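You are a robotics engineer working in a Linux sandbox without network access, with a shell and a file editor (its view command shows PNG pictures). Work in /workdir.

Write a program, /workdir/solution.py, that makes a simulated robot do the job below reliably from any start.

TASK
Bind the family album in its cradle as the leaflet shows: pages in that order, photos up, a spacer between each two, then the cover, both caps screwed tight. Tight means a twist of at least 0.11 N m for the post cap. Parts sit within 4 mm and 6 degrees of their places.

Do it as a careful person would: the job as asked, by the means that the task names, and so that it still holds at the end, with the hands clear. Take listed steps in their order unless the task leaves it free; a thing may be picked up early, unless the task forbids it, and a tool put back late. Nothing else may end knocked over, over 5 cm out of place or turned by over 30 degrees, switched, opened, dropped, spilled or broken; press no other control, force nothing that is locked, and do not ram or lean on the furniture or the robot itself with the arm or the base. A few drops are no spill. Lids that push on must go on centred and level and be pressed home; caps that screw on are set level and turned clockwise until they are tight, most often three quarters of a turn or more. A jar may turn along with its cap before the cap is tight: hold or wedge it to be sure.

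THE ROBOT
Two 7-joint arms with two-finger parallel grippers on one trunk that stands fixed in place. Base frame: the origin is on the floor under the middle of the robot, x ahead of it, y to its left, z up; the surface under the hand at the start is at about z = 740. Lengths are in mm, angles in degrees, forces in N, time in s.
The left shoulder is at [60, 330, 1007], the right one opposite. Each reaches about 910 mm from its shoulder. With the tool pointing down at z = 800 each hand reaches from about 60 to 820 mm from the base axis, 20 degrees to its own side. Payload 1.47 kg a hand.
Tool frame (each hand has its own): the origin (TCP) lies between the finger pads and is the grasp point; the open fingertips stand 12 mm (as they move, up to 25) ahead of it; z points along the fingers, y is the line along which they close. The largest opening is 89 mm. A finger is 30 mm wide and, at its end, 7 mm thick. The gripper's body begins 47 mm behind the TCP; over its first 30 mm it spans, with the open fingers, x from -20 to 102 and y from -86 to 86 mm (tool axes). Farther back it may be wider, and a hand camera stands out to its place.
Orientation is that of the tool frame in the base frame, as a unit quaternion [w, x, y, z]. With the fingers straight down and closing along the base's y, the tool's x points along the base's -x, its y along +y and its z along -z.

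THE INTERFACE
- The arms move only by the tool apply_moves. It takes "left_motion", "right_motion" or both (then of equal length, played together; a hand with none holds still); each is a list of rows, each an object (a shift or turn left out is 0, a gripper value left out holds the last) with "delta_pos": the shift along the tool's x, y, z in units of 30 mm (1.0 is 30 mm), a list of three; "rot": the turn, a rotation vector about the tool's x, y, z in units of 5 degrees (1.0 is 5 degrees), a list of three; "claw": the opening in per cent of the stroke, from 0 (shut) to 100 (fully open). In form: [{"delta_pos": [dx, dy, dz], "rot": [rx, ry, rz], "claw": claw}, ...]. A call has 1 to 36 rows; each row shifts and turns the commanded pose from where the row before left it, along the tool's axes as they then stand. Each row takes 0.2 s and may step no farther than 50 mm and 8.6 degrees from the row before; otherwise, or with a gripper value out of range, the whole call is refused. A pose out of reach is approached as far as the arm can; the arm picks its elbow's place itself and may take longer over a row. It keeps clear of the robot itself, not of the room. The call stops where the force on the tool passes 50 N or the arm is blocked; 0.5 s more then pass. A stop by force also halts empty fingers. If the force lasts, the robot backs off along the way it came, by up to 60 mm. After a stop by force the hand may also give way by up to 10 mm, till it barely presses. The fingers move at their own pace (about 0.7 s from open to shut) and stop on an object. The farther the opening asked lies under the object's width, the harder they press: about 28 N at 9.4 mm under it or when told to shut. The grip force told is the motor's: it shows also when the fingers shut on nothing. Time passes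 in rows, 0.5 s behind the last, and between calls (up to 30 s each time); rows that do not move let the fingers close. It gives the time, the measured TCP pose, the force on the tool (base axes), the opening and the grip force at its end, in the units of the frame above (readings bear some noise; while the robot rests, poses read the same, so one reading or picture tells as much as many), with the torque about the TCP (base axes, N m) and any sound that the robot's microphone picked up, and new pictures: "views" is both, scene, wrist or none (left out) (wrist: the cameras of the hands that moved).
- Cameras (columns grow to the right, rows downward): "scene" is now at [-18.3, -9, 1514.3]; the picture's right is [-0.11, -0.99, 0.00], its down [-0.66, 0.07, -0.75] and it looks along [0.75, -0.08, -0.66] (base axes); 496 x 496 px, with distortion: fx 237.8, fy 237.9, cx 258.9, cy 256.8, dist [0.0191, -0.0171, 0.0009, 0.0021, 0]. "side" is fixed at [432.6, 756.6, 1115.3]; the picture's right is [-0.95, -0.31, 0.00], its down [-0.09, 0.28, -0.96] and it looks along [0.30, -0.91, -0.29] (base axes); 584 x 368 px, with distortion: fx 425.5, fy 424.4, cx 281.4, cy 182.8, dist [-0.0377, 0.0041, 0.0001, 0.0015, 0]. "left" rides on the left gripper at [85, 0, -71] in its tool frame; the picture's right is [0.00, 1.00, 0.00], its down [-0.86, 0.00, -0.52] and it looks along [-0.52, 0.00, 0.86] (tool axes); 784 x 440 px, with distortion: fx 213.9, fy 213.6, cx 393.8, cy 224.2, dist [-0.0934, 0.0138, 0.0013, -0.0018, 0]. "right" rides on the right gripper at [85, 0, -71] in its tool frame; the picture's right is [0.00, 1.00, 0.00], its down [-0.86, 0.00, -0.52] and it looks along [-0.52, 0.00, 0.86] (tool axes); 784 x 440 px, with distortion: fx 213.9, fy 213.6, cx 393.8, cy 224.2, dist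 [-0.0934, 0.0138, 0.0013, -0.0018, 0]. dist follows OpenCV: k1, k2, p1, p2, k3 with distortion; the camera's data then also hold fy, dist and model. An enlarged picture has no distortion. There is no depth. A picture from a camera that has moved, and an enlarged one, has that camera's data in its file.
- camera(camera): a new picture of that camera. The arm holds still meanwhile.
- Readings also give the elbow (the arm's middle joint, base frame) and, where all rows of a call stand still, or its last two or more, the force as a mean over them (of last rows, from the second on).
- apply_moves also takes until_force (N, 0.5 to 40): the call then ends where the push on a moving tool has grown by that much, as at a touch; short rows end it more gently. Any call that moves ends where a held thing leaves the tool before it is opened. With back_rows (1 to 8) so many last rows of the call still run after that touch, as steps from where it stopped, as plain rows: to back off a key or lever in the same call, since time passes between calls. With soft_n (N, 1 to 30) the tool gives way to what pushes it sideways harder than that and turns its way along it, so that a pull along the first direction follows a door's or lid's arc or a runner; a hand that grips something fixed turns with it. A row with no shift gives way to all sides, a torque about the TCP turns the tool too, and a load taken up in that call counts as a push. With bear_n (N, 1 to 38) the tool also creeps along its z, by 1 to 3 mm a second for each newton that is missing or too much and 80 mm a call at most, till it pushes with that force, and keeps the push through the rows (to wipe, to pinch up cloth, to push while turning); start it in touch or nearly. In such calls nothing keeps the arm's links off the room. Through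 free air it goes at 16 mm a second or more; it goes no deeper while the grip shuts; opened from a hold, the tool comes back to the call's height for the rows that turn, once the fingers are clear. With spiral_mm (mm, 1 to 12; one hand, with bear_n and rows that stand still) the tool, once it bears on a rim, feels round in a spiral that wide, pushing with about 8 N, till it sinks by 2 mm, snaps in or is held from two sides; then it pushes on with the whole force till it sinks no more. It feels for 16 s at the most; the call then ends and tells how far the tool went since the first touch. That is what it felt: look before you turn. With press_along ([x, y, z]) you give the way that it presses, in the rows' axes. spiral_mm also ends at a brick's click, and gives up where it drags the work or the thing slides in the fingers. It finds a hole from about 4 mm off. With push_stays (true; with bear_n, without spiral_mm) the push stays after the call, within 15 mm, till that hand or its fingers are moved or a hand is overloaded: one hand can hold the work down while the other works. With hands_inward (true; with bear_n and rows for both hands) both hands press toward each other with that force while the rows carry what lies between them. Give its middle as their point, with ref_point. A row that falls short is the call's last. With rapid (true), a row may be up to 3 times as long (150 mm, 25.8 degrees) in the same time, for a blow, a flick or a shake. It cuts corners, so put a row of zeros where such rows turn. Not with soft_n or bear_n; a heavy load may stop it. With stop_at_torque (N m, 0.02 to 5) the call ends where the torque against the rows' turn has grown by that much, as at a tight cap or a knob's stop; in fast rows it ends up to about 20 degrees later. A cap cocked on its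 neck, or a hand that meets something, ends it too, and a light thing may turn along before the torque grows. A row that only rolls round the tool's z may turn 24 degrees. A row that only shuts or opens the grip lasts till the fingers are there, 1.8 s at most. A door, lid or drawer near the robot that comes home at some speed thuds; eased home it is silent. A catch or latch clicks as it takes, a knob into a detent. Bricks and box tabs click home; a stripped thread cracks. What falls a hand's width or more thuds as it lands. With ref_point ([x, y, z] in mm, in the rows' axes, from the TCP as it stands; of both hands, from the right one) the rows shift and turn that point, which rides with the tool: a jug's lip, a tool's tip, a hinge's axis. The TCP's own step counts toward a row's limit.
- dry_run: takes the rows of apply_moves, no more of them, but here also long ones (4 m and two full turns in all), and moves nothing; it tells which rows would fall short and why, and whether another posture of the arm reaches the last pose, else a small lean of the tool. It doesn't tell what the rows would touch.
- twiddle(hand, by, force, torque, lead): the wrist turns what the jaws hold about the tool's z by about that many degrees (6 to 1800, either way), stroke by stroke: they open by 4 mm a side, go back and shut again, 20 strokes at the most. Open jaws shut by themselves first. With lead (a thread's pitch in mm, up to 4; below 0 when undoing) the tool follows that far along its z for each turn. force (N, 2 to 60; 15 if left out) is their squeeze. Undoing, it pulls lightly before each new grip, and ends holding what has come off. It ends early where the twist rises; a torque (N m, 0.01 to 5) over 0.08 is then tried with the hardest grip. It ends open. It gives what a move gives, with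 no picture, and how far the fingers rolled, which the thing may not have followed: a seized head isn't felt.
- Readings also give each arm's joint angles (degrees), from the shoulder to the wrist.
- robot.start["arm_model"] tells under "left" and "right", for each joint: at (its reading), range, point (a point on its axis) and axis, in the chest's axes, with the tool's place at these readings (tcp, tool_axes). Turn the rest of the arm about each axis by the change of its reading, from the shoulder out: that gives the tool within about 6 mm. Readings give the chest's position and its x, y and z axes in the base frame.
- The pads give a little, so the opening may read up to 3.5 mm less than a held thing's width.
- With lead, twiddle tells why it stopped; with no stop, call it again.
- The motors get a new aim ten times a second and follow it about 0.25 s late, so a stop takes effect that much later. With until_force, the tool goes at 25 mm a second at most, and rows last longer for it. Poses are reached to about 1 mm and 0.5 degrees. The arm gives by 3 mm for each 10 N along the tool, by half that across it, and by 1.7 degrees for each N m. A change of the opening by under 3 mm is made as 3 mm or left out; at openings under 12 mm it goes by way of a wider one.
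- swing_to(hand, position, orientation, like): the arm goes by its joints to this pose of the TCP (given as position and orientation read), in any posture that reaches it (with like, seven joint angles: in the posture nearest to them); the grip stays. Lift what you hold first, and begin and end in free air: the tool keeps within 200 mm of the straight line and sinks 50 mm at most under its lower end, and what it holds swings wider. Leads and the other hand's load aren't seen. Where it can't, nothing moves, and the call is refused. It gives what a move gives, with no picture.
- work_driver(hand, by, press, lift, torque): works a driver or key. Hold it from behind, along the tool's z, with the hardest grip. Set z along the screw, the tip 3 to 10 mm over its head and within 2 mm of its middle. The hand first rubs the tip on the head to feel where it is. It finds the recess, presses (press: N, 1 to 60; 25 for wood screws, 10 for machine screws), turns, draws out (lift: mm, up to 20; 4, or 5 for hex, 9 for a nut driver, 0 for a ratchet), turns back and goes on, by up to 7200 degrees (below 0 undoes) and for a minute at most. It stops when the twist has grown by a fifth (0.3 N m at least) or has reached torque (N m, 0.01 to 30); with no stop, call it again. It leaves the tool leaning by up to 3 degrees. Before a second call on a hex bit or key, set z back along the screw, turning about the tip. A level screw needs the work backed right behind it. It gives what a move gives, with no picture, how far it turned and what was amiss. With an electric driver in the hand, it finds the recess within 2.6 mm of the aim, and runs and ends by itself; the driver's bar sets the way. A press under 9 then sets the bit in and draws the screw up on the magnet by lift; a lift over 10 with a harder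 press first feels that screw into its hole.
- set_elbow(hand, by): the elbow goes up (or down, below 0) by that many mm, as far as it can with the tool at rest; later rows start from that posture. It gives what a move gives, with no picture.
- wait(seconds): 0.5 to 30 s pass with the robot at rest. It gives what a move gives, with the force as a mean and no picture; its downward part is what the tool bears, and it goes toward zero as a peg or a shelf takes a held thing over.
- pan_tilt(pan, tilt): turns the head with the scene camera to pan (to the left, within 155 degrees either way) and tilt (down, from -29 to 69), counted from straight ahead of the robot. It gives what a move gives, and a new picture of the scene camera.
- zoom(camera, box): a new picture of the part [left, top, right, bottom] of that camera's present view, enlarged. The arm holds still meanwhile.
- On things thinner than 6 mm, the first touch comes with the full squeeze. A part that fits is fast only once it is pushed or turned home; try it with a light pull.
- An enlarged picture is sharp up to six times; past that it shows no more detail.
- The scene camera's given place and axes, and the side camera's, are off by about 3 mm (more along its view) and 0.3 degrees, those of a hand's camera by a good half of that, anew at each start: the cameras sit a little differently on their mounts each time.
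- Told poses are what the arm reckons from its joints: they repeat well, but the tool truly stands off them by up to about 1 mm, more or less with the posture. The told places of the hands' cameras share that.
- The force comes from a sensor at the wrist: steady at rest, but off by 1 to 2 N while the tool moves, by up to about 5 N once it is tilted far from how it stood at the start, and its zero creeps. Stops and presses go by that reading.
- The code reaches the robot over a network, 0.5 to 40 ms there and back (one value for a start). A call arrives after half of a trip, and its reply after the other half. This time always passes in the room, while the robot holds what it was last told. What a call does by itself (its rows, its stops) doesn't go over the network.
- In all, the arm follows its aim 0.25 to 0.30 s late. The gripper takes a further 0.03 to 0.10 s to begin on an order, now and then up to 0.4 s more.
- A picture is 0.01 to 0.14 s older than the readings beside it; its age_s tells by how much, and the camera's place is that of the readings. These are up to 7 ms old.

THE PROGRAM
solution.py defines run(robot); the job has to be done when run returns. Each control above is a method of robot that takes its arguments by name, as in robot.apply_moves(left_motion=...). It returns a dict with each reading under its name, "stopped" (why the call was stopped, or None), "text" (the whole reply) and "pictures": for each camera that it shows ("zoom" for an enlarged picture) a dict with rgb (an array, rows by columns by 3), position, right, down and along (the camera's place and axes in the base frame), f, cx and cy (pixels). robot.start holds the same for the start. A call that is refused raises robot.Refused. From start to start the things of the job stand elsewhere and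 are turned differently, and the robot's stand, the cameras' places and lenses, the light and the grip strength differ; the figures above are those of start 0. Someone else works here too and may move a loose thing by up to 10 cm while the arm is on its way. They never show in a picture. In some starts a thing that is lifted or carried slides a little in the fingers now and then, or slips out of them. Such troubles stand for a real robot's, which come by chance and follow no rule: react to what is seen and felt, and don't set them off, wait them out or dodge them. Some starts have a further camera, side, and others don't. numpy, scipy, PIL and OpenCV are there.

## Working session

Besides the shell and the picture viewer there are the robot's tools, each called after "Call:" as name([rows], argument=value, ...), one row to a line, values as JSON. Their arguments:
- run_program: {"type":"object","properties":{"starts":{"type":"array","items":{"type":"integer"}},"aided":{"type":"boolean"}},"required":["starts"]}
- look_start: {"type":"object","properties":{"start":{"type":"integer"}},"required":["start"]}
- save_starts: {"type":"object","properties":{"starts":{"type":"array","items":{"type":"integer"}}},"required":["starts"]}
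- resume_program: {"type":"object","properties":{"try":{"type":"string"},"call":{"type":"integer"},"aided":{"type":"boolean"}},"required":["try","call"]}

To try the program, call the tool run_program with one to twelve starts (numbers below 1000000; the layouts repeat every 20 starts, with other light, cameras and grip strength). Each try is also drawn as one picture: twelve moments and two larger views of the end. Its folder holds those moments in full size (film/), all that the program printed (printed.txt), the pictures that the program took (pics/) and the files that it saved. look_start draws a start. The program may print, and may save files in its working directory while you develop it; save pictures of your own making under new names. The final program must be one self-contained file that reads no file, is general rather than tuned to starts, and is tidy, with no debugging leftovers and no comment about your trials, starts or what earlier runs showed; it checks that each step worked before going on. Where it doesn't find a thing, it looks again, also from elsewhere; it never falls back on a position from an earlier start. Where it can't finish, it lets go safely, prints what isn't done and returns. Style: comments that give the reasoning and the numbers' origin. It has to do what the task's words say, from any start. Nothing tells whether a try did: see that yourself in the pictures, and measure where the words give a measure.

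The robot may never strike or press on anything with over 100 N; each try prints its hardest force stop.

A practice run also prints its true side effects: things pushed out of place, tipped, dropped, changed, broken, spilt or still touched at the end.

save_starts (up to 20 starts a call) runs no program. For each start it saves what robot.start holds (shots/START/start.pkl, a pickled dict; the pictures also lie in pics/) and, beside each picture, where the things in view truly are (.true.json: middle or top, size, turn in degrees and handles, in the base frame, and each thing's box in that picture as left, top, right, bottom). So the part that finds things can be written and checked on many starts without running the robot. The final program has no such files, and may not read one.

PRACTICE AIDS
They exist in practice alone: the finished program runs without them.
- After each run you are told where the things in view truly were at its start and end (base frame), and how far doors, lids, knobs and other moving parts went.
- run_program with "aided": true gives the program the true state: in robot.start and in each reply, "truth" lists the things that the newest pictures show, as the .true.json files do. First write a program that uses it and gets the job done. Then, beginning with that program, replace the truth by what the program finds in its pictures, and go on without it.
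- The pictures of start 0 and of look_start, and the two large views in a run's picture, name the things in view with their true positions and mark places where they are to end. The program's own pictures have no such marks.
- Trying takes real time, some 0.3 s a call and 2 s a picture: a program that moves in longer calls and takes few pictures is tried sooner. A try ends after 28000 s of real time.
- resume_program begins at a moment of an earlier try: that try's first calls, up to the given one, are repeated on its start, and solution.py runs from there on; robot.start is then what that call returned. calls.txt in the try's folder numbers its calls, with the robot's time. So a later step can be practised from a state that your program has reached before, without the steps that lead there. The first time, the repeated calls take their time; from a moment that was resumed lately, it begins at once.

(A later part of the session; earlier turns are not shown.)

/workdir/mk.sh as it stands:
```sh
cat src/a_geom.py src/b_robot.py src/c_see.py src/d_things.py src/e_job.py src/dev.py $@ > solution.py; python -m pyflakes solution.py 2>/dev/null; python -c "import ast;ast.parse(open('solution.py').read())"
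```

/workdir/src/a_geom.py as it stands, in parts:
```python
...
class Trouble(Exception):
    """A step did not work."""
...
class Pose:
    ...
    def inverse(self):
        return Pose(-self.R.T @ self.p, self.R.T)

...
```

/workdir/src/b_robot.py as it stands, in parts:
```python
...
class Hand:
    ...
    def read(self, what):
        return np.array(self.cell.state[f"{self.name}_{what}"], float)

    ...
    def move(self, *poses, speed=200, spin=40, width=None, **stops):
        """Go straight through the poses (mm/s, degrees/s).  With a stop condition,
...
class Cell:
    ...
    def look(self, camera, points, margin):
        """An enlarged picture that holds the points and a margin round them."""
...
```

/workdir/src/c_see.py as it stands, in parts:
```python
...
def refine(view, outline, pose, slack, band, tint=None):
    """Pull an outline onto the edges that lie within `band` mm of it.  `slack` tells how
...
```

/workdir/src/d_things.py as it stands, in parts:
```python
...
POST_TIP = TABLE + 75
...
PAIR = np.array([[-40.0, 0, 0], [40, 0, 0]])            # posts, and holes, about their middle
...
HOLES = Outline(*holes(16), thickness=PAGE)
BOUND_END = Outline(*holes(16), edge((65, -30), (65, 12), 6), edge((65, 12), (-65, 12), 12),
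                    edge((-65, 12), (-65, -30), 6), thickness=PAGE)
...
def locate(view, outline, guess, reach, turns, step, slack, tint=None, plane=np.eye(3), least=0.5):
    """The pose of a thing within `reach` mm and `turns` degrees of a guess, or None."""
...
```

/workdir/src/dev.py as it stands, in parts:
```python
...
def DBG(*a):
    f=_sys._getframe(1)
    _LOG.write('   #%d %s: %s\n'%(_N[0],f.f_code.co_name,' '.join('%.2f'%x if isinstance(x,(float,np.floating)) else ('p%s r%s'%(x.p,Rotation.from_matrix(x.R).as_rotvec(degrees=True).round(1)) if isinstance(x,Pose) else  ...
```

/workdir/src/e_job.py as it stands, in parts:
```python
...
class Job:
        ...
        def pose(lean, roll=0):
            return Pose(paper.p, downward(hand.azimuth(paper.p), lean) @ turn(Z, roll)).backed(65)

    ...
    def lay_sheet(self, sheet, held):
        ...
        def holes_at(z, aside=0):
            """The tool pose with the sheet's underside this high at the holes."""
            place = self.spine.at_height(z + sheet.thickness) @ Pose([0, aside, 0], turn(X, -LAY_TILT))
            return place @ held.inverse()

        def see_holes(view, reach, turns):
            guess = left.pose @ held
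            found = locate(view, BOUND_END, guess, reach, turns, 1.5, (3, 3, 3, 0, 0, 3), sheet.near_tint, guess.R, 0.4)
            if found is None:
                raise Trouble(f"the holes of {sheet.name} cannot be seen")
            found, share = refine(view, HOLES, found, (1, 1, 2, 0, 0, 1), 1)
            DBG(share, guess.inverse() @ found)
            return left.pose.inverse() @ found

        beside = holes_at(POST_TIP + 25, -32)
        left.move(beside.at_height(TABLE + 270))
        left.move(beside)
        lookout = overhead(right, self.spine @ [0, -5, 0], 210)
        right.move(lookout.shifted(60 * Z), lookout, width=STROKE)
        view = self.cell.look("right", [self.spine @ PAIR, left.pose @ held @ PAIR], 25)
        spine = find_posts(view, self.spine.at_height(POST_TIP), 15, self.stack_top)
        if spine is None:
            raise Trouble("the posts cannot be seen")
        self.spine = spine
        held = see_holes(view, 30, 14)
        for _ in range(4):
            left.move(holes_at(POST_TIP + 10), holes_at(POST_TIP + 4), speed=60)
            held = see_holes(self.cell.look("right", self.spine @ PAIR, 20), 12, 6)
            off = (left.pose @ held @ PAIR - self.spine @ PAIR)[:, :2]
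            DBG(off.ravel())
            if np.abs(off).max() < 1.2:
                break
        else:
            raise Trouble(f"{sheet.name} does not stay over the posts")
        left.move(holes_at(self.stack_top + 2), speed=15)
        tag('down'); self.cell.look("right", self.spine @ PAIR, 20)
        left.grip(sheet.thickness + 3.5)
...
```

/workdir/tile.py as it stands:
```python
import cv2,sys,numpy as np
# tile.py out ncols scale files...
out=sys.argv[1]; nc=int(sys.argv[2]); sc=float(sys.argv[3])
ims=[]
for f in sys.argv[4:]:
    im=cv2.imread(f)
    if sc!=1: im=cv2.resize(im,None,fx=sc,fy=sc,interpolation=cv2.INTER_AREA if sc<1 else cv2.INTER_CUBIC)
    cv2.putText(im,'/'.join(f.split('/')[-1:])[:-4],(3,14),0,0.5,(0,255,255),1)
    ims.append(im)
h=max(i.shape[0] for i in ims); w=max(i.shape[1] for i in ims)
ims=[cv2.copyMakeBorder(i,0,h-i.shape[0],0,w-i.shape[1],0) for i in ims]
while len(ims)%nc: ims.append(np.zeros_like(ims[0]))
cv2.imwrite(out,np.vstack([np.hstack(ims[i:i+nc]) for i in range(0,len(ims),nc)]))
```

Call:
run_program(starts=[0], aided=true)

```text
start 0: the program crashed; ended at 89 s after 53 calls; force stops 0; side effects: album page pink is still touched; picture: runs/016_start0/film.png
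truly, at the start (base frame, mm): album page middle [642.0, -303.0, 840.0], turned -7.0 degrees; spacer strip middle [722.0, 285.0, 756.0], turned -90.0 degrees; album page middle [725.0, -312.0, 840.0], turned -7.0 degrees; spacer strip middle [722.0, 230.0, 756.0], turned -90.0 degrees; album page middle [600.0, -298.0, 840.0], turned -7.0 degrees; spacer strip middle [722.0, 175.0, 756.0], turned -90.0 degrees; album page middle [685.0, -307.0, 840.0], turned -7.0 degrees; album cover middle [761.0, -316.0, 840.0], turned 173.0 degrees; post cap middle [621.0, 265.0, 750.0], turned 124.0 degrees; post cap middle [632.0, 195.0, 750.0], turned 90.0 degrees; page rack middle [678.0, -307.0, 758.0], turned -97.0 degrees; album back middle [710.0, -30.0, 800.0], turned -90.0 degrees; binding cradle middle [710.0, -30.0, 765.0], turned -90.0 degrees; binding tray middle [700.0, 230.0, 747.0], turned -90.0 degrees
truly, at the end (base frame, mm): album page middle [709.0, -61.0, 855.0], turned -90.0 degrees; spacer strip middle [722.0, 285.0, 756.0], turned -90.0 degrees; album page middle [725.0, -312.0, 840.0], turned -7.0 degrees; spacer strip middle [722.0, 230.0, 756.0], turned -90.0 degrees; album page middle [600.0, -298.0, 840.0], turned -7.0 degrees; spacer strip middle [722.0, 175.0, 756.0], turned -90.0 degrees; album page middle [685.0, -307.0, 840.0], turned -7.0 degrees; album cover middle [761.0, -316.0, 840.0], turned -5.0 degrees; post cap middle [621.0, 265.0, 750.0], turned 124.0 degrees; post cap middle [632.0, 195.0, 750.0], turned 90.0 degrees; album back middle [710.0, -30.0, 800.0], turned -90.0 degrees; binding cradle middle [710.0, -30.0, 765.0], turned -90.0 degrees; page rack middle [678.0, -307.0, 758.0], turned -97.0 degrees; binding tray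 middle [700.0, 230.0, 747.0], turned -90.0 degrees; album leaflet middle [1003.0, -6.0, 873.0], turned -107.0 degrees
Traceback (most recent call last):
  File "solution.py", line 965, in run
    job.add_sheet()
    ~~~~~~~~~~~~~^^
  File "solution.py", line 884, in add_sheet
    self.lay_sheet(sheet, held)
    ~~~~~~~~~~~~~~^^^^^^^^^^^^^
  File "solution.py", line 856, in lay_sheet
    held = see_holes(view, 30, 14)
  File "solution.py", line 841, in see_holes
    raise Trouble(f"the holes of {sheet.name} cannot be seen")
<run_path>.Trouble: the holes of page 1 cannot be seen
```

```bash
cd /workdir; tail -n +27 runs/016_start0/log.txt | cut -c1-210; python tile.py v/a.png 2 0.9 runs/016_start0/01[1-9]*.jpg
```

```text
28 t50 r rise:249<park:677 p[642.8, -70.3, 1060.6] q[6, 36, 32, 57, -19, 88, 9] F[-0.1, -0.2, 0.6] T[0.02, 0.0, 0.0] w88.8 g0   
29 t52 r swing:202<park:678 p[329.3, -480.3, 1099.8] q[-30, -32, 0, 125, 0, 88, -29] F[-0.3, 0.1, 0.4] T[-0.02, -0.05, 0.01] w88.8 g0 like[-31, -32, 2, 124, 1, 88, -30]  
   #11 see_rack: 0.88 [0.71, 0.93, 0.82, 0.73, 0.81]
33 t56 r swing:202<draw_sheet:778 p[570.3, -322.9, 1060.9] q[18, -4, -16, 109, -3, 63, -81] F[0.5, -0.5, 0.5] T[0.08, 0.06, 0.0] w88.8 g0 like[20, -4, -18, 109, -3, 63, -81]  
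34 t57 r draw_sheet:779<add_sheet:883 p[620.2, -323.8, 1010.2] q[17, 8, -16, 104, 1, 57, -84] F[0.0, -0.2, 0.0] T[0.03, 0.0, -0.01] w17.6 g0   
   #12 draw_sheet: 0.71 1.00 [ 651.77 -304.17  929.74] 4.88
36 t59 r draw_sheet:791<add_sheet:883 p[651.2, -329.1, 965.2] q[13, 30, -18, 78, 9, 79, -89] F[-0.5, 0.3, -0.3] T[-0.06, -0.07, 0.01] w17.6 g0   
37 t61 r draw_sheet:792<add_sheet:883 p[648.0, -329.1, 934.2] q[13, 30, -17, 83, 9, 74, -89] F[-0.4, 0.4, 0.3] T[-0.07, -0.07, 0.0] w17.6 g0   
38 t61 r draw_sheet:794<add_sheet:883 p[649.9, -329.2, 933.6] q[13, 30, -17, 82, 9, 74, -89] F[-0.4, 0.4, 0.1] T[-0.06, -0.07, 0.0] w7.6 g0   
39 t62 r draw_sheet:795<add_sheet:883 p[649.7, -329.2, 933.8] q[13, 30, -17, 82, 9, 74, -89] F[-1.1, 0.2, 0.6] T[-0.03, 0.0, 0.02] w2.0 g24   
40 t64 r draw_sheet:797<add_sheet:883 p[652.7, -329.6, 967.5] q[12, 30, -17, 77, 9, 80, -88] F[-0.5, 0.3, -0.5] T[-0.06, -0.07, 0.01] w2.0 g24   
41 t66 r draw_sheet:798<add_sheet:883 p[661.7, -331.1, 1071.1] q[-18, 33, -4, 71, 58, 98, -106] F[1.0, 3.4, -1.5] T[-0.15, 0.05, 0.07] w2.0 g24   
42 t71 r draw_sheet:800<add_sheet:883 p[488.5, -20.0, 1130.0] q[21, 13, 19, 74, -4, 93, 39] F[-0.1, 0.2, -0.1] T[-0.03, 0.0, 0.0] w2.0 g24   
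43 t74 l swing:202<pass_sheet:814 p[386.3, 159.1, 1060.9] q[53, -40, 7, 176, -119, 75, -35] F[-0.9, 0.5, 0.6] T[0.03, 0.12, -0.05] w88.8 g0 like[56, -40, 4, 176, -119, 77, -36]  
   #13 locate: pass_sheet 0.55 0.94 p[ 514.93  -20.07 1034.49] r[-69.4 -69.1 -69.1] moved p[-1.45  1.63 -0.07] r[0.  0.  0.1]
45 t76 l pass_sheet:820<add_sheet:883 p[387.2, -20.6, 1059.5] q[57, 0, 19, 144, -108, 92, -35] F[-1.0, 0.6, 1.1] T[0.04, 0.2, -0.09] w29.5 g0   
46 t78 l pass_sheet:821<add_sheet:883 p[461.2, -20.0, 1074.6] q[51, 2, 14, 139, -118, 84, -36] F[-0.7, 0.3, 1.1] T[0.02, 0.19, -0.04] w29.5 g0   
47 t79 l pass_sheet:822<add_sheet:883 p[461.1, -20.4, 1074.7] q[51, 2, 14, 139, -118, 84, -36] F[-0.6, -0.4, 1.3] T[0.04, 0.2, -0.03] w2.0 g24   
48 t80 r pass_sheet:825<add_sheet:883 p[488.0, -20.3, 1129.1] q[20, 13, 19, 75, -4, 93, 38] F[-0.2, 0.1, -0.1] T[-0.01, -0.02, 0.0] w30.0 g0   
49 t82 r pass_sheet:826<add_sheet:883 p[447.9, -190.5, 1138.9] q[9, -11, 9, 101, 2, 91, 18] F[-0.2, 0.1, 0.1] T[-0.02, -0.02, -0.01] w30.0 g0   
50 t84 l lay_sheet:847<add_sheet:884 p[656.9, -100.8, 1010.8] q[45, 29, -2, 102, -138, 50, -111] F[-1.2, 0.4, 0.8] T[0.03, 0.17, -0.03] w2.0 g24   
51 t86 l lay_sheet:848<add_sheet:884 p[656.6, -100.7, 860.9] q[46, 47, -2, 99, -142, 63, -100] F[-1.1, 0.6, 1.5] T[0.04, 0.27, -0.05] w2.0 g24   
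52 t89 r lay_sheet:850<add_sheet:884 p[679.9, 24.1, 920.3] q[21, 32, 10, 94, -11, 24, 8] F[0.5, 0.3, -0.5] T[-0.01, 0.02, -0.04] w88.8 g0   
   #14 find_posts: 0.70 1.00 p[711.63  47.1  816.13] r[ 0.   0.  -0.3]
   #14 locate: see_holes 0.32 0.95 p[710.85  15.   843.65] r[-9.   0.4 -0.5] moved p[-0.43 -0.65  1.85] r[ 0.   0.  -0.2]
```

View /workdir/v/a.png

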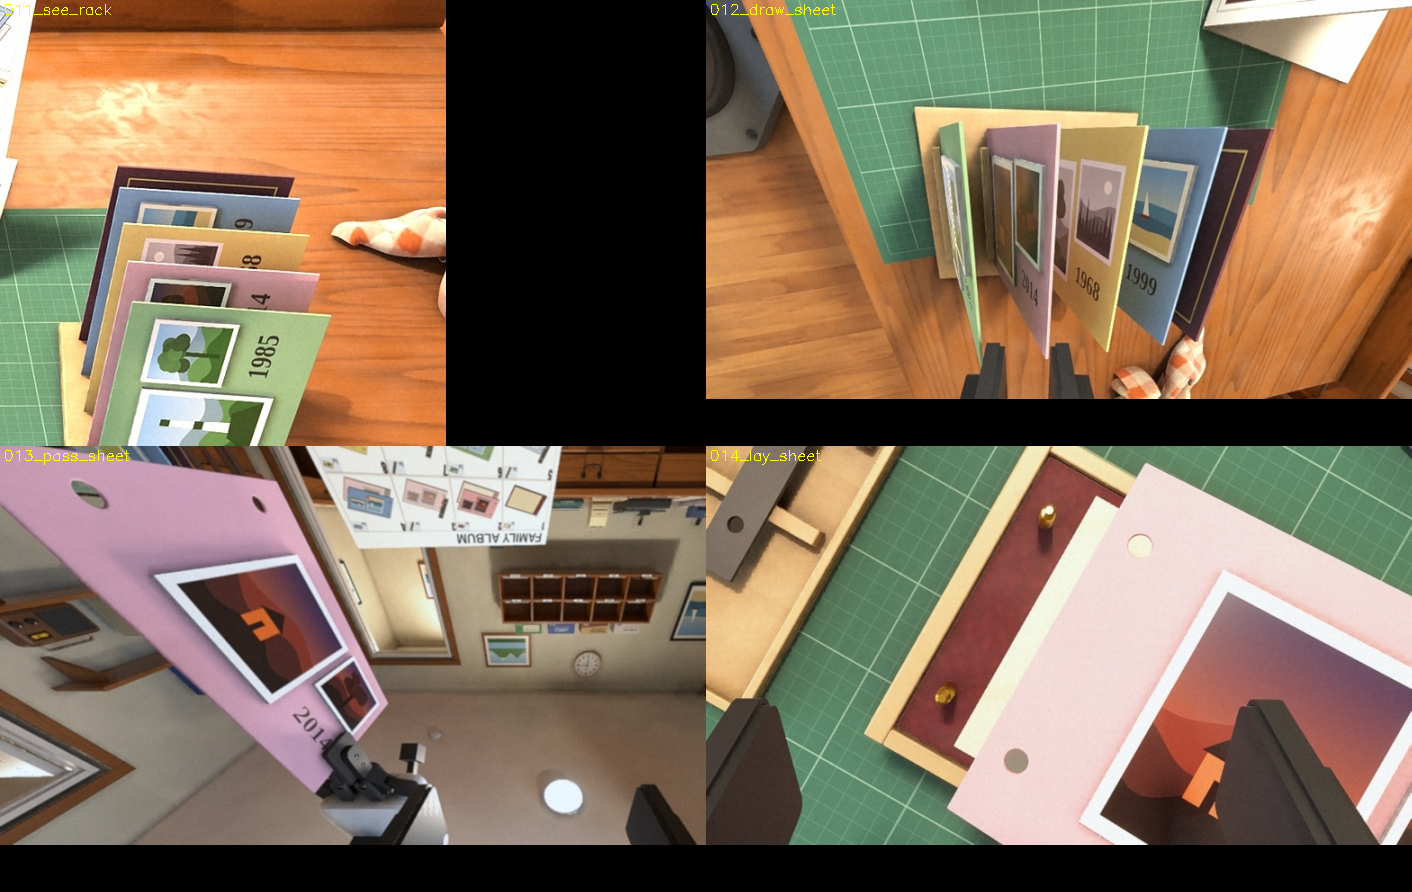

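```bash
cd /workdir; sed -i 's/sheet.near_tint, guess.R, 0.4)/sheet.near_tint, guess.R, 0.2)/' src/e_job.py; sh mk.sh
```

```text
(no output)
```

Call:
run_program(starts=[0], aided=true)

```text
start 0: the program crashed; ended at 96 s after 53 calls; force stops 0; side effects: album page pink is still touched; picture: runs/017_start0/film.png
truly, at the start (base frame, mm): album page middle [642.0, -303.0, 840.0], turned -7.0 degrees; spacer strip middle [722.0, 285.0, 756.0], turned -90.0 degrees; album page middle [725.0, -312.0, 840.0], turned -7.0 degrees; spacer strip middle [722.0, 230.0, 756.0], turned -90.0 degrees; album page middle [600.0, -298.0, 840.0], turned -7.0 degrees; spacer strip middle [722.0, 175.0, 756.0], turned -90.0 degrees; album page middle [685.0, -307.0, 840.0], turned -7.0 degrees; album cover middle [761.0, -316.0, 840.0], turned 173.0 degrees; post cap middle [621.0, 265.0, 750.0], turned 124.0 degrees; post cap middle [632.0, 195.0, 750.0], turned 90.0 degrees; page rack middle [678.0, -307.0, 758.0], turned -97.0 degrees; album back middle [710.0, -30.0, 800.0], turned -90.0 degrees; binding cradle middle [710.0, -30.0, 765.0], turned -90.0 degrees; binding tray middle [700.0, 230.0, 747.0], turned -90.0 degrees
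truly, at the end (base frame, mm): album page middle [710.0, -61.0, 854.0], turned -90.0 degrees; spacer strip middle [722.0, 285.0, 756.0], turned -90.0 degrees; album page middle [725.0, -312.0, 840.0], turned -7.0 degrees; spacer strip middle [722.0, 230.0, 756.0], turned -90.0 degrees; album page middle [600.0, -298.0, 840.0], turned -7.0 degrees; spacer strip middle [722.0, 175.0, 756.0], turned -90.0 degrees; album page middle [685.0, -307.0, 840.0], turned -7.0 degrees; album cover middle [761.0, -316.0, 840.0], turned -2.0 degrees; post cap middle [621.0, 265.0, 750.0], turned 124.0 degrees; post cap middle [632.0, 195.0, 750.0], turned 90.0 degrees; album back middle [710.0, -30.0, 800.0], turned -90.0 degrees; binding cradle middle [710.0, -30.0, 765.0], turned -90.0 degrees; page rack middle [678.0, -307.0, 758.0], turned -97.0 degrees; binding tray middle [700.0, 230.0, 747.0], turned -90.0 degrees; album leaflet middle [1003.0, -6.0, 873.0], turned -107.0 degrees
Traceback (most recent call last):
  File "solution.py", line 965, in run
    job.add_sheet()
    ~~~~~~~~~~~~~^^
  File "solution.py", line 884, in add_sheet
    self.lay_sheet(sheet, held)
    ~~~~~~~~~~~~~~^^^^^^^^^^^^^
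  File "solution.py", line 856, in lay_sheet
    held = see_holes(view, 30, 14)
  File "solution.py", line 841, in see_holes
    raise Trouble(f"the holes of {sheet.name} cannot be seen")
<run_path>.Trouble: the holes of page 1 cannot be seen
```

```bash
cd /workdir; grep '#' runs/017_start0/log.txt | tail -5| cut -c1-210; grep -n "see_holes(view, reach" -A8 solution.py; python tile.py v/a.png 2 0.9 runs/016_start0/014*.jpg runs/017_start0/014*.jpg
```

```text
   #11 see_rack: 0.88 [0.71, 0.93, 0.82, 0.72, 0.78]
   #12 draw_sheet: 0.72 1.00 [ 651.86 -304.27  930.06] 4.94
   #13 locate: pass_sheet 0.56 0.92 p[ 515.05  -19.74 1034.58] r[-69.1 -69.2 -69.1] moved p[-0.73  2.17  0.06] r[ 0.  -0.   0.3]
   #14 find_posts: 0.72 1.00 p[711.85  47.09 815.66] r[ 0.   0.  -0.3]
   #14 locate: see_holes 0.31 0.45 p[706.79  39.14 837.54] r[-9.3  0.8 10.4] moved p[-4.57 24.31  0.5 ] r[ 0.   0.  10.5]
837:        def see_holes(view, reach, turns):
838-            guess = left.pose @ held
839-            found = locate(view, BOUND_END, guess, reach, turns, 1.5, (3, 3, 3, 0, 0, 3), sheet.near_tint, guess.R, 0.2)
840-            if found is None:
841-                raise Trouble(f"the holes of {sheet.name} cannot be seen")
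842-            found, share = refine(view, HOLES, found, (1, 1, 2, 0, 0, 1), 1)
843-            DBG(share, guess.inverse() @ found)
844-            return left.pose.inverse() @ found
845-
```

View /workdir/v/a.png

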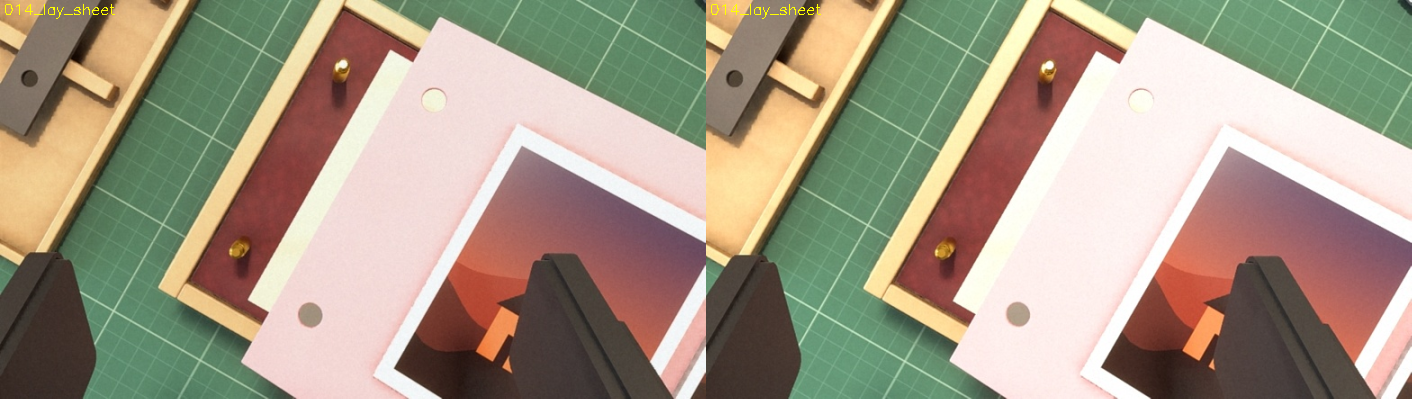

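```bash
cd /workdir; python - <<'E'
s=open('src/e_job.py').read()
a=s.index("        def see_holes(view, reach, turns):"); b=s.index("        beside = holes_at")
s=s[:a]+'''        def see_holes():
            guess = left.pose @ held
            for reach, turns in ((8, 4), (45, 20)):   # the wider search is for a sheet that has slid
                view = self.cell.look("right", guess @ PAIR, reach + 22)
                found = locate(view, BOUND_END, guess, reach, turns, 1.5, (3, 3, 3, 0, 0, 3),
                               sheet.near_tint, guess.R, 0.3)
                if found is not None:
                    found, share = refine(view, HOLES, found, (1, 1, 2, 0, 0, 1), 1)
                    DBG(share, guess.inverse() @ found)
                    if share > 0.7:
                        return left.pose.inverse() @ found
            raise Trouble(f"the holes of {sheet.name} cannot be seen")

'''+s[b:]
s=s.replace('''[self.spine @ PAIR, left.pose @ held @ PAIR], 25)''','''self.spine @ PAIR, 25)''')
s=s.replace('''        held = see_holes(view, 30, 14)
''','''        left.move(holes_at(POST_TIP + 16), speed=80)
        held = see_holes()
''')
s=s.replace('''            held = see_holes(self.cell.look("right", self.spine @ PAIR, 20), 12, 6)
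''','''            held = see_holes()
''')
open('src/e_job.py','w').write(s)
E
sh mk.sh
```

```text
(no output)
```

Call:
run_program(starts=[0], aided=true)

```text
start 0: the program crashed; ended at 285 s after 191 calls; force stops 0; side effects: none; picture: runs/018_start0/film.png
truly, at the start (base frame, mm): album page middle [642.0, -303.0, 840.0], turned -7.0 degrees; spacer strip middle [722.0, 285.0, 756.0], turned -90.0 degrees; album page middle [725.0, -312.0, 840.0], turned -7.0 degrees; spacer strip middle [722.0, 230.0, 756.0], turned -90.0 degrees; album page middle [600.0, -298.0, 840.0], turned -7.0 degrees; spacer strip middle [722.0, 175.0, 756.0], turned -90.0 degrees; album page middle [685.0, -307.0, 840.0], turned -7.0 degrees; album cover middle [761.0, -316.0, 840.0], turned 173.0 degrees; post cap middle [621.0, 265.0, 750.0], turned 124.0 degrees; post cap middle [632.0, 195.0, 750.0], turned 90.0 degrees; page rack middle [678.0, -307.0, 758.0], turned -97.0 degrees; album back middle [710.0, -30.0, 800.0], turned -90.0 degrees; binding cradle middle [710.0, -30.0, 765.0], turned -90.0 degrees; binding tray middle [700.0, 230.0, 747.0], turned -90.0 degrees
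truly, at the end (base frame, mm): album page middle [710.0, -36.0, 790.0], turned -90.0 degrees; spacer strip middle [710.0, 43.0, 791.0], turned -89.0 degrees; album page middle [709.0, -36.0, 795.0], turned -90.0 degrees; spacer strip middle [722.0, 230.0, 756.0], turned -90.0 degrees; album page middle [709.0, -36.0, 800.0], turned -90.0 degrees; spacer strip middle [709.0, 42.0, 796.0], turned -90.0 degrees; album page middle [685.0, -307.0, 840.0], turned -7.0 degrees; album cover middle [761.0, -316.0, 840.0], turned -7.0 degrees; post cap middle [621.0, 265.0, 750.0], turned 124.0 degrees; post cap middle [632.0, 195.0, 750.0], turned 90.0 degrees; binding tray middle [700.0, 230.0, 747.0], turned -90.0 degrees; teal t-shirt middle [881.0, 523.0, 776.0], its own corners (two of the hem, then the upper outer ends) [[885.0, 444.0, 745.0], [877.0, 516.0, 745.0], [979.0, 572.0, 745.0], [804.0, 468.0, 745.0]], the middle of its top edge [904.0, 607.0, 749.0], 20% lying open; washing tub middle [890.0, 520.0, 775.0], turned 0.0 degrees; binding cradle middle [710.0, -30.0, 765.0], turned -90.0 degrees; album back middle [709.0, -36.0, 800.0], turned -90.0 degrees; album leaflet middle [1003.0, -6.0, 873.0], turned -107.0 degrees
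Traceback (most recent call last):
  File "solution.py", line 969, in run
    job.add_spacer()
    ~~~~~~~~~~~~~~^^
  File "solution.py", line 904, in add_spacer
    raise Trouble("no spacer can be seen")
<run_path>.Trouble: no spacer can be seen
```

```bash
cd /workdir; awk '/#14/{f=1} f' runs/018_start0/log.txt | sed 's/ q\[[^]]*\]//; s/<add_sheet:[0-9]*//; s/<run:[0-9]*//' | cut -c1-170 | head -75
```

```text
   #14 find_posts: 0.74 0.97 p[711.85  47.1  816.09] r[ 0.   0.  -0.3]
54 t94 l lay_sheet:860 p[655.4, -68.7, 850.9] F[-0.6, 0.2, 0.6] T[0.04, 0.12, -0.01] w2.0 g24   
   #15 locate: see_holes 0.41 0.96 p[711.12  48.08 834.4 ] r[-9.2 -0.1 -0.4] moved p[0.12 0.35 1.33] r[ 0.  -0.  -0.2]
   #15 see_holes: 0.97 p[0.13 0.33 1.79] r[ 0.  -0.  -0.1]
56 t95 l lay_sheet:863 p[655.9, -69.8, 836.9] F[-0.9, 0.1, 1.0] T[0.03, 0.18, 0.02] w2.0 g24   
   #16 locate: see_holes 0.38 0.96 p[711.67  46.59 820.41] r[-9.  -0.  -0.4] moved p[ 0.06 -0.38 -0.66] r[ 0.  0. -0.]
   #16 see_holes: 1.00 p[-0.01 -0.23 -0.75] r[ 0.  0. -0.]
   #16 lay_sheet: [-0.24 -0.31 -0.24 -0.45]
58 t97 l lay_sheet:871 p[655.7, -70.2, 810.2] F[-1.8, 0.0, 4.2] T[0.08, 0.29, 0.0] w2.0 g24   
60 t98 l lay_sheet:873 p[656.1, -69.9, 812.1] F[-3.7, 1.7, 6.2] T[0.16, 0.3, -0.03] w4.8 g0   
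62 t101 l lay_sheet:878 p[656.3, -141.1, 813.2] F[-1.0, 0.3, 1.1] T[0.06, 0.2, -0.02] w6.0 g0   
63 t104 l lay_sheet:879 p[588.0, -67.0, 930.9] F[-0.8, 0.4, 1.0] T[0.05, 0.16, -0.03] w6.0 g0   
   #19 find_posts: 0.42 0.97 p[711.83  44.63 814.41] r[ 0.   0.  -0.7]
   #19 locate: lay_sheet 0.58 0.98 p[711.17  44.62 790.  ] r[ 0.   0.  -1.8] moved p[-0.66 -2.48  0.  ] r[ 0.   0.  -1.5]
65 t106 r rise:249<lay_sheet:884 p[680.1, 24.2, 1039.0] F[0.7, 0.0, -0.2] T[0.02, 0.05, 0.0] w88.8 g0   
66 t107 r rise:249<park:677 p[680.3, 24.4, 1059.1] F[0.8, 0.1, -0.3] T[0.01, 0.06, 0.0] w88.8 g0   
67 t110 r swing:202<park:678 p[330.7, -479.9, 1100.7] F[-0.3, 0.3, 0.0] T[-0.06, -0.04, 0.01] w88.8 g0 like[-31, -32, 2, 124, 1, 88, -30]  
68 t112 l rise:249<park:677 p[587.2, -67.1, 1060.0] F[-1.2, 0.5, 0.5] T[0.03, 0.08, -0.03] w6.0 g0   
69 t115 l swing:202<park:678 p[329.5, 480.0, 1100.2] F[-0.2, -0.2, 0.2] T[0.04, -0.02, -0.01] w6.0 g0 like[-31, -32, 2, 124, 1, 88, -30]  
   #20 see_spacer: 0.38 p[728. 234. 758.] r[0. 0. 0.]
   #21 see_spacer: 0.49 p[728. 291. 758.] r[0. 0. 0.]
74 t123 l add_spacer:900 p[691.6, 294.0, 913.7] F[-0.4, -0.2, 0.4] T[0.03, -0.03, 0.02] w36.0 g0   
   #22 locate: add_spacer 0.76 1.00 p[722.79 285.19 758.  ] r[ 0.   0.  -0.1] moved p[-5.21 -5.81  0.  ] r[ 0.   0.  -0.1]
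76 t126 l add_spacer:912 p[700.5, 285.1, 820.5] F[-0.5, 0.1, 0.0] T[-0.01, -0.05, 0.0] w36.0 g0   
   #23 locate: add_spacer 0.72 1.00 p[722.86 284.94 757.71] r[ 0.   0.  -0.1] moved p[ 0.07 -0.24 -0.29] r[ 0.  0. -0.]
78 t127 l add_spacer:918 p[721.6, 285.3, 790.3] F[-0.2, -0.1, 0.7] T[0.02, -0.02, 0.0] w36.0 g0   
79 t128 l add_spacer:919 p[721.2, 285.2, 775.1] F[-0.2, -0.4, 1.0] T[0.04, -0.02, 0.0] w36.0 g0   
80 t129 l add_spacer:921 p[721.3, 285.2, 775.3] F[-0.2, -0.2, 0.9] T[0.01, -0.01, 0.0] w22.0 g28   
81 t130 l add_spacer:936 p[721.3, 284.4, 800.9] F[-0.1, -0.1, 0.7] T[0.03, -0.01, 0.0] w22.0 g28   
82 t131 l rise:249<add_spacer:937 p[721.5, 284.5, 874.1] F[-0.1, 0.1, -0.2] T[-0.02, -0.02, 0.01] w22.0 g28   
83 t133 l add_spacer:938 p[650.7, 71.8, 865.2] F[-0.7, -0.5, 0.6] T[0.06, -0.07, 0.0] w22.0 g28   
   #24 find_posts: 0.57 1.00 p[710.25  44.77 814.07] r[ 0.   0.  -0.7]
   #25 locate: see_strip 0.54 0.99 p[651.51  71.37 847.87] r[-0.  -0.1 -0.2] moved p[-0.75 -0.17 -0.03] r[-0.  -0.1 -0.2]
86 t135 l add_spacer:946 p[709.6, 44.4, 840.4] F[0.0, 0.1, 0.9] T[-0.02, 0.0, 0.01] w22.0 g28   
   #26 locate: see_strip 0.51 0.96 p[710.78  44.71 823.36] r[ 0.  -0.3 -0.8] moved p[0.39 0.75 0.29] r[ 0.  -0.2 -0.1]
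   #26 add_spacer: [ 0.53  0.06  0.53 -0.17]
88 t137 l add_spacer:953 p[709.3, 44.1, 817.0] F[-0.4, 0.0, 1.2] T[-0.01, -0.08, 0.01] w22.0 g28  stopped in row 9 (left hand): the force on the tool changed by as much a
   #26 add_spacer: True [ 0.15 -0.36  1.79]
89 t138 l add_spacer:955 p[709.2, 44.1, 816.8] F[-0.4, 0.0, 0.4] T[0.0, -0.04, 0.01] w26.7 g0   
90 t139 l add_spacer:956 p[709.5, 43.5, 847.0] F[-0.1, 0.0, 0.3] T[0.0, 0.0, 0.01] w26.7 g0   
91 t141 l add_spacer:958 p[650.4, 54.4, 865.1] F[-0.2, 0.0, 0.9] T[0.0, -0.01, -0.01] w59.6 g0   
   #27 find_posts: 0.53 1.00 p[710.65  44.87 813.84] r[ 0.   0.  -0.8]
   #27 locate: add_spacer 0.78 1.00 p[709.8   44.97 793.53] r[ 0.   0.  -0.3] moved p[-0.45  0.19  0.53] r[0.  0.  0.4]
93 t144 r swing:202<draw_sheet:778 p[654.4, -343.4, 1063.6] F[0.8, 0.7, -0.7] T[-0.04, 0.06, 0.0] w88.8 g0 like[-13, 14, 3, 89, 27, 69, -105]  
94 t146 r draw_sheet:779 p[704.5, -343.6, 1013.1] F[0.6, 0.9, -0.5] T[-0.09, 0.05, -0.02] w18.3 g0   
   #28 draw_sheet: 0.83 1.00 [ 735.47 -313.6   929.69] 4.87
96 t148 r draw_sheet:791 p[734.1, -349.0, 969.7] F[0.1, 0.9, -0.5] T[-0.09, 0.01, -0.01] w18.3 g0   
97 t151 r draw_sheet:792 p[730.6, -348.0, 936.6] F[0.3, 1.1, -0.4] T[-0.12, 0.03, 0.01] w18.3 g0   
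98 t152 r draw_sheet:794 p[723.2, -348.0, 936.9] F[0.5, 1.0, -0.4] T[-0.11, 0.06, 0.02] w8.8 g0   
99 t152 r draw_sheet:795 p[723.1, -347.9, 937.1] F[0.1, 1.0, -0.2] T[-0.1, 0.09, 0.02] w2.0 g25   
100 t154 r draw_sheet:797 p[724.5, -347.2, 970.4] F[0.2, 1.9, -1.0] T[-0.18, 0.03, 0.01] w2.0 g24   
101 t156 r draw_sheet:798 p[739.3, -249.7, 1064.2] F[0.4, 4.9, -1.6] T[0.07, -0.04, -0.05] w2.0 g25   
102 t161 r draw_sheet:800 p[478.1, -20.5, 1131.7] F[0.3, -0.2, -0.2] T[0.04, 0.07, 0.01] w2.0 g24   
103 t164 l rise:249<park:677 p[640.6, 58.9, 1059.2] F[0.1, 0.0, 0.8] T[0.0, 0.03, 0.0] w59.6 g0   
104 t166 l swing:202<park:678 p[330.2, 480.0, 1100.0] F[-0.4, -0.2, 0.5] T[0.03, -0.05, 0.0] w59.6 g0 like[-31, -32, 2, 124, 1, 88, -30]  
105 t170 l swing:202<pass_sheet:814 p[385.6, 160.3, 1059.8] F[-1.1, 1.0, 1.4] T[0.05, 0.25, -0.14] w59.6 g0 like[57, -40, 3, 177, -120, 78, -36]  
   #29 locate: pass_sheet 0.73 0.96 p[ 515.29  -20.31 1034.98] r[-69.5 -69.2 -69.5] moved p[0.06 2.12 0.46] r[-0.   0.  -0.1]
107 t172 l pass_sheet:820 p[387.5, -20.6, 1058.8] F[-1.3, 0.8, 0.8] T[0.03, 0.17, -0.1] w29.5 g0   
108 t174 l pass_sheet:821 p[460.5, -21.0, 1074.4] F[-1.2, 1.4, 1.0] T[0.06, 0.2, -0.19] w29.5 g0   
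109 t175 l pass_sheet:822 p[460.2, -21.1, 1074.3] F[-0.9, 1.4, 1.3] T[0.03, 0.23, -0.15] w2.0 g24   
110 t176 r pass_sheet:825 p[478.3, -20.6, 1131.8] F[0.3, -0.2, 0.2] T[0.03, 0.04, 0.0] w30.0 g0   
111 t178 r pass_sheet:826 p[420.4, -190.2, 1138.1] F[0.4, -0.2, 0.3] T[0.03, 0.07, -0.01] w30.0 g0   
112 t181 l lay_sheet:851 p[652.9, -102.8, 1010.7] F[-1.0, 1.0, 1.1] T[0.05, 0.22, -0.11] w2.0 g24   
113 t182 l lay_sheet:852 p[652.2, -103.0, 859.2] F[-0.7, 0.6, 1.4] T[0.05, 0.22, -0.04] w2.0 g24   
114 t186 r lay_sheet:854 p[678.5, 22.0, 918.7] F[0.7, 0.4, 0.1] T[-0.04, 0.08, -0.03] w88.8 g0   
   #30 find_posts: 0.74 1.00 p[712.15  44.28 815.39] r[ 0.   0.  -0.9]
116 t187 l lay_sheet:860 p[654.6, -70.7, 849.8] F[-1.1, 0.8, 1.0] T[0.04, 0.19, -0.09] w2.0 g24   
   #31 locate: see_holes 0.92 0.98 p[711.87  44.55 833.48] r[-9.  -0.  -0.7] moved p[ 1.18 -0.47  0.94] r[ 0.  -0.  -0.2]
   #31 see_holes: 1.00 p[ 1.2  -0.49  1.63] r[ 0.  -0.  -0.2]
118 t188 l lay_sheet:863 p[653.7, -71.0, 836.6] F[-0.9, 1.0, 1.3] T[0.05, 0.22, -0.11] w2.0 g24   
   #32 locate: see_holes 0.93 0.96 p[711.02  44.32 820.36] r[-9.1  0.  -0.7] moved p[-0.09  0.12 -0.41] r[-0. -0.  0.]
   #32 see_holes: 1.00 p[-0.1   0.11 -0.09] r[-0.  -0.   0.1]
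   #32 lay_sheet: [-1.14 -0.06 -1.13  0.22]
120 t190 l lay_sheet:871 p[653.9, -70.7, 812.9] F[-1.0, 1.0, 1.5] T[0.16, 0.14, -0.1] w2.0 g24   
122 t192 l lay_sheet:873 p[653.4, -70.7, 812.6] F[-0.7, 0.8, 0.8] T[0.05, 0.16, -0.09] w6.0 g0   
```

```bash
cd /workdir; ls runs/018_start0/*.jpg | xargs -n1 basename | tr '\n' ' '; python tile.py v/a.png 3 0.6 runs/018_start0/01[4-9]*.jpg runs/018_start0/02[0-5]*.jpg
```

```text
001_overviews.jpg 002_see_leaflet.jpg 003_overviews.jpg 004_calibrate.jpg 005_calibrate.jpg 006_calibrate.jpg 007_calibrate.jpg 008_calibrate.jpg 009_calibrate.jpg 010_overviews.jpg 011_see_rack.jpg 012_draw_sheet.jpg 013_pass_sheet.jpg 014_lay_sheet.jpg 015_see_holes.jpg 016_see_holes.jpg 017_down.jpg 018_open.jpg 019_lay_sheet.jpg 020_overviews.jpg 021_overviews.jpg 022_add_spacer.jpg 023_add_spacer.jpg 024_add_spacer.jpg 025_see_strip.jpg 026_see_strip.jpg 027_add_spacer.jpg 028_draw_sheet.jpg 029_pass_sheet.jpg 030_lay_sheet.jpg 031_see_holes.jpg 032_see_holes.jpg 033_down.jpg 034_open.jpg 035_lay_sheet.jpg 036_add_spacer.jpg 037_add_spacer.jpg 038_add_spacer.jpg 039_see_strip.jpg 040_see_strip.jpg 041_add_spacer.jpg 042_draw_sheet.jpg 043_pass_sheet.jpg 044_lay_sheet.jpg 045_see_holes.jpg 046_see_holes.jpg 047_down.jpg 048_open.jpg 049_lay_sheet.jpg 050_add_spacer.jpg 
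```

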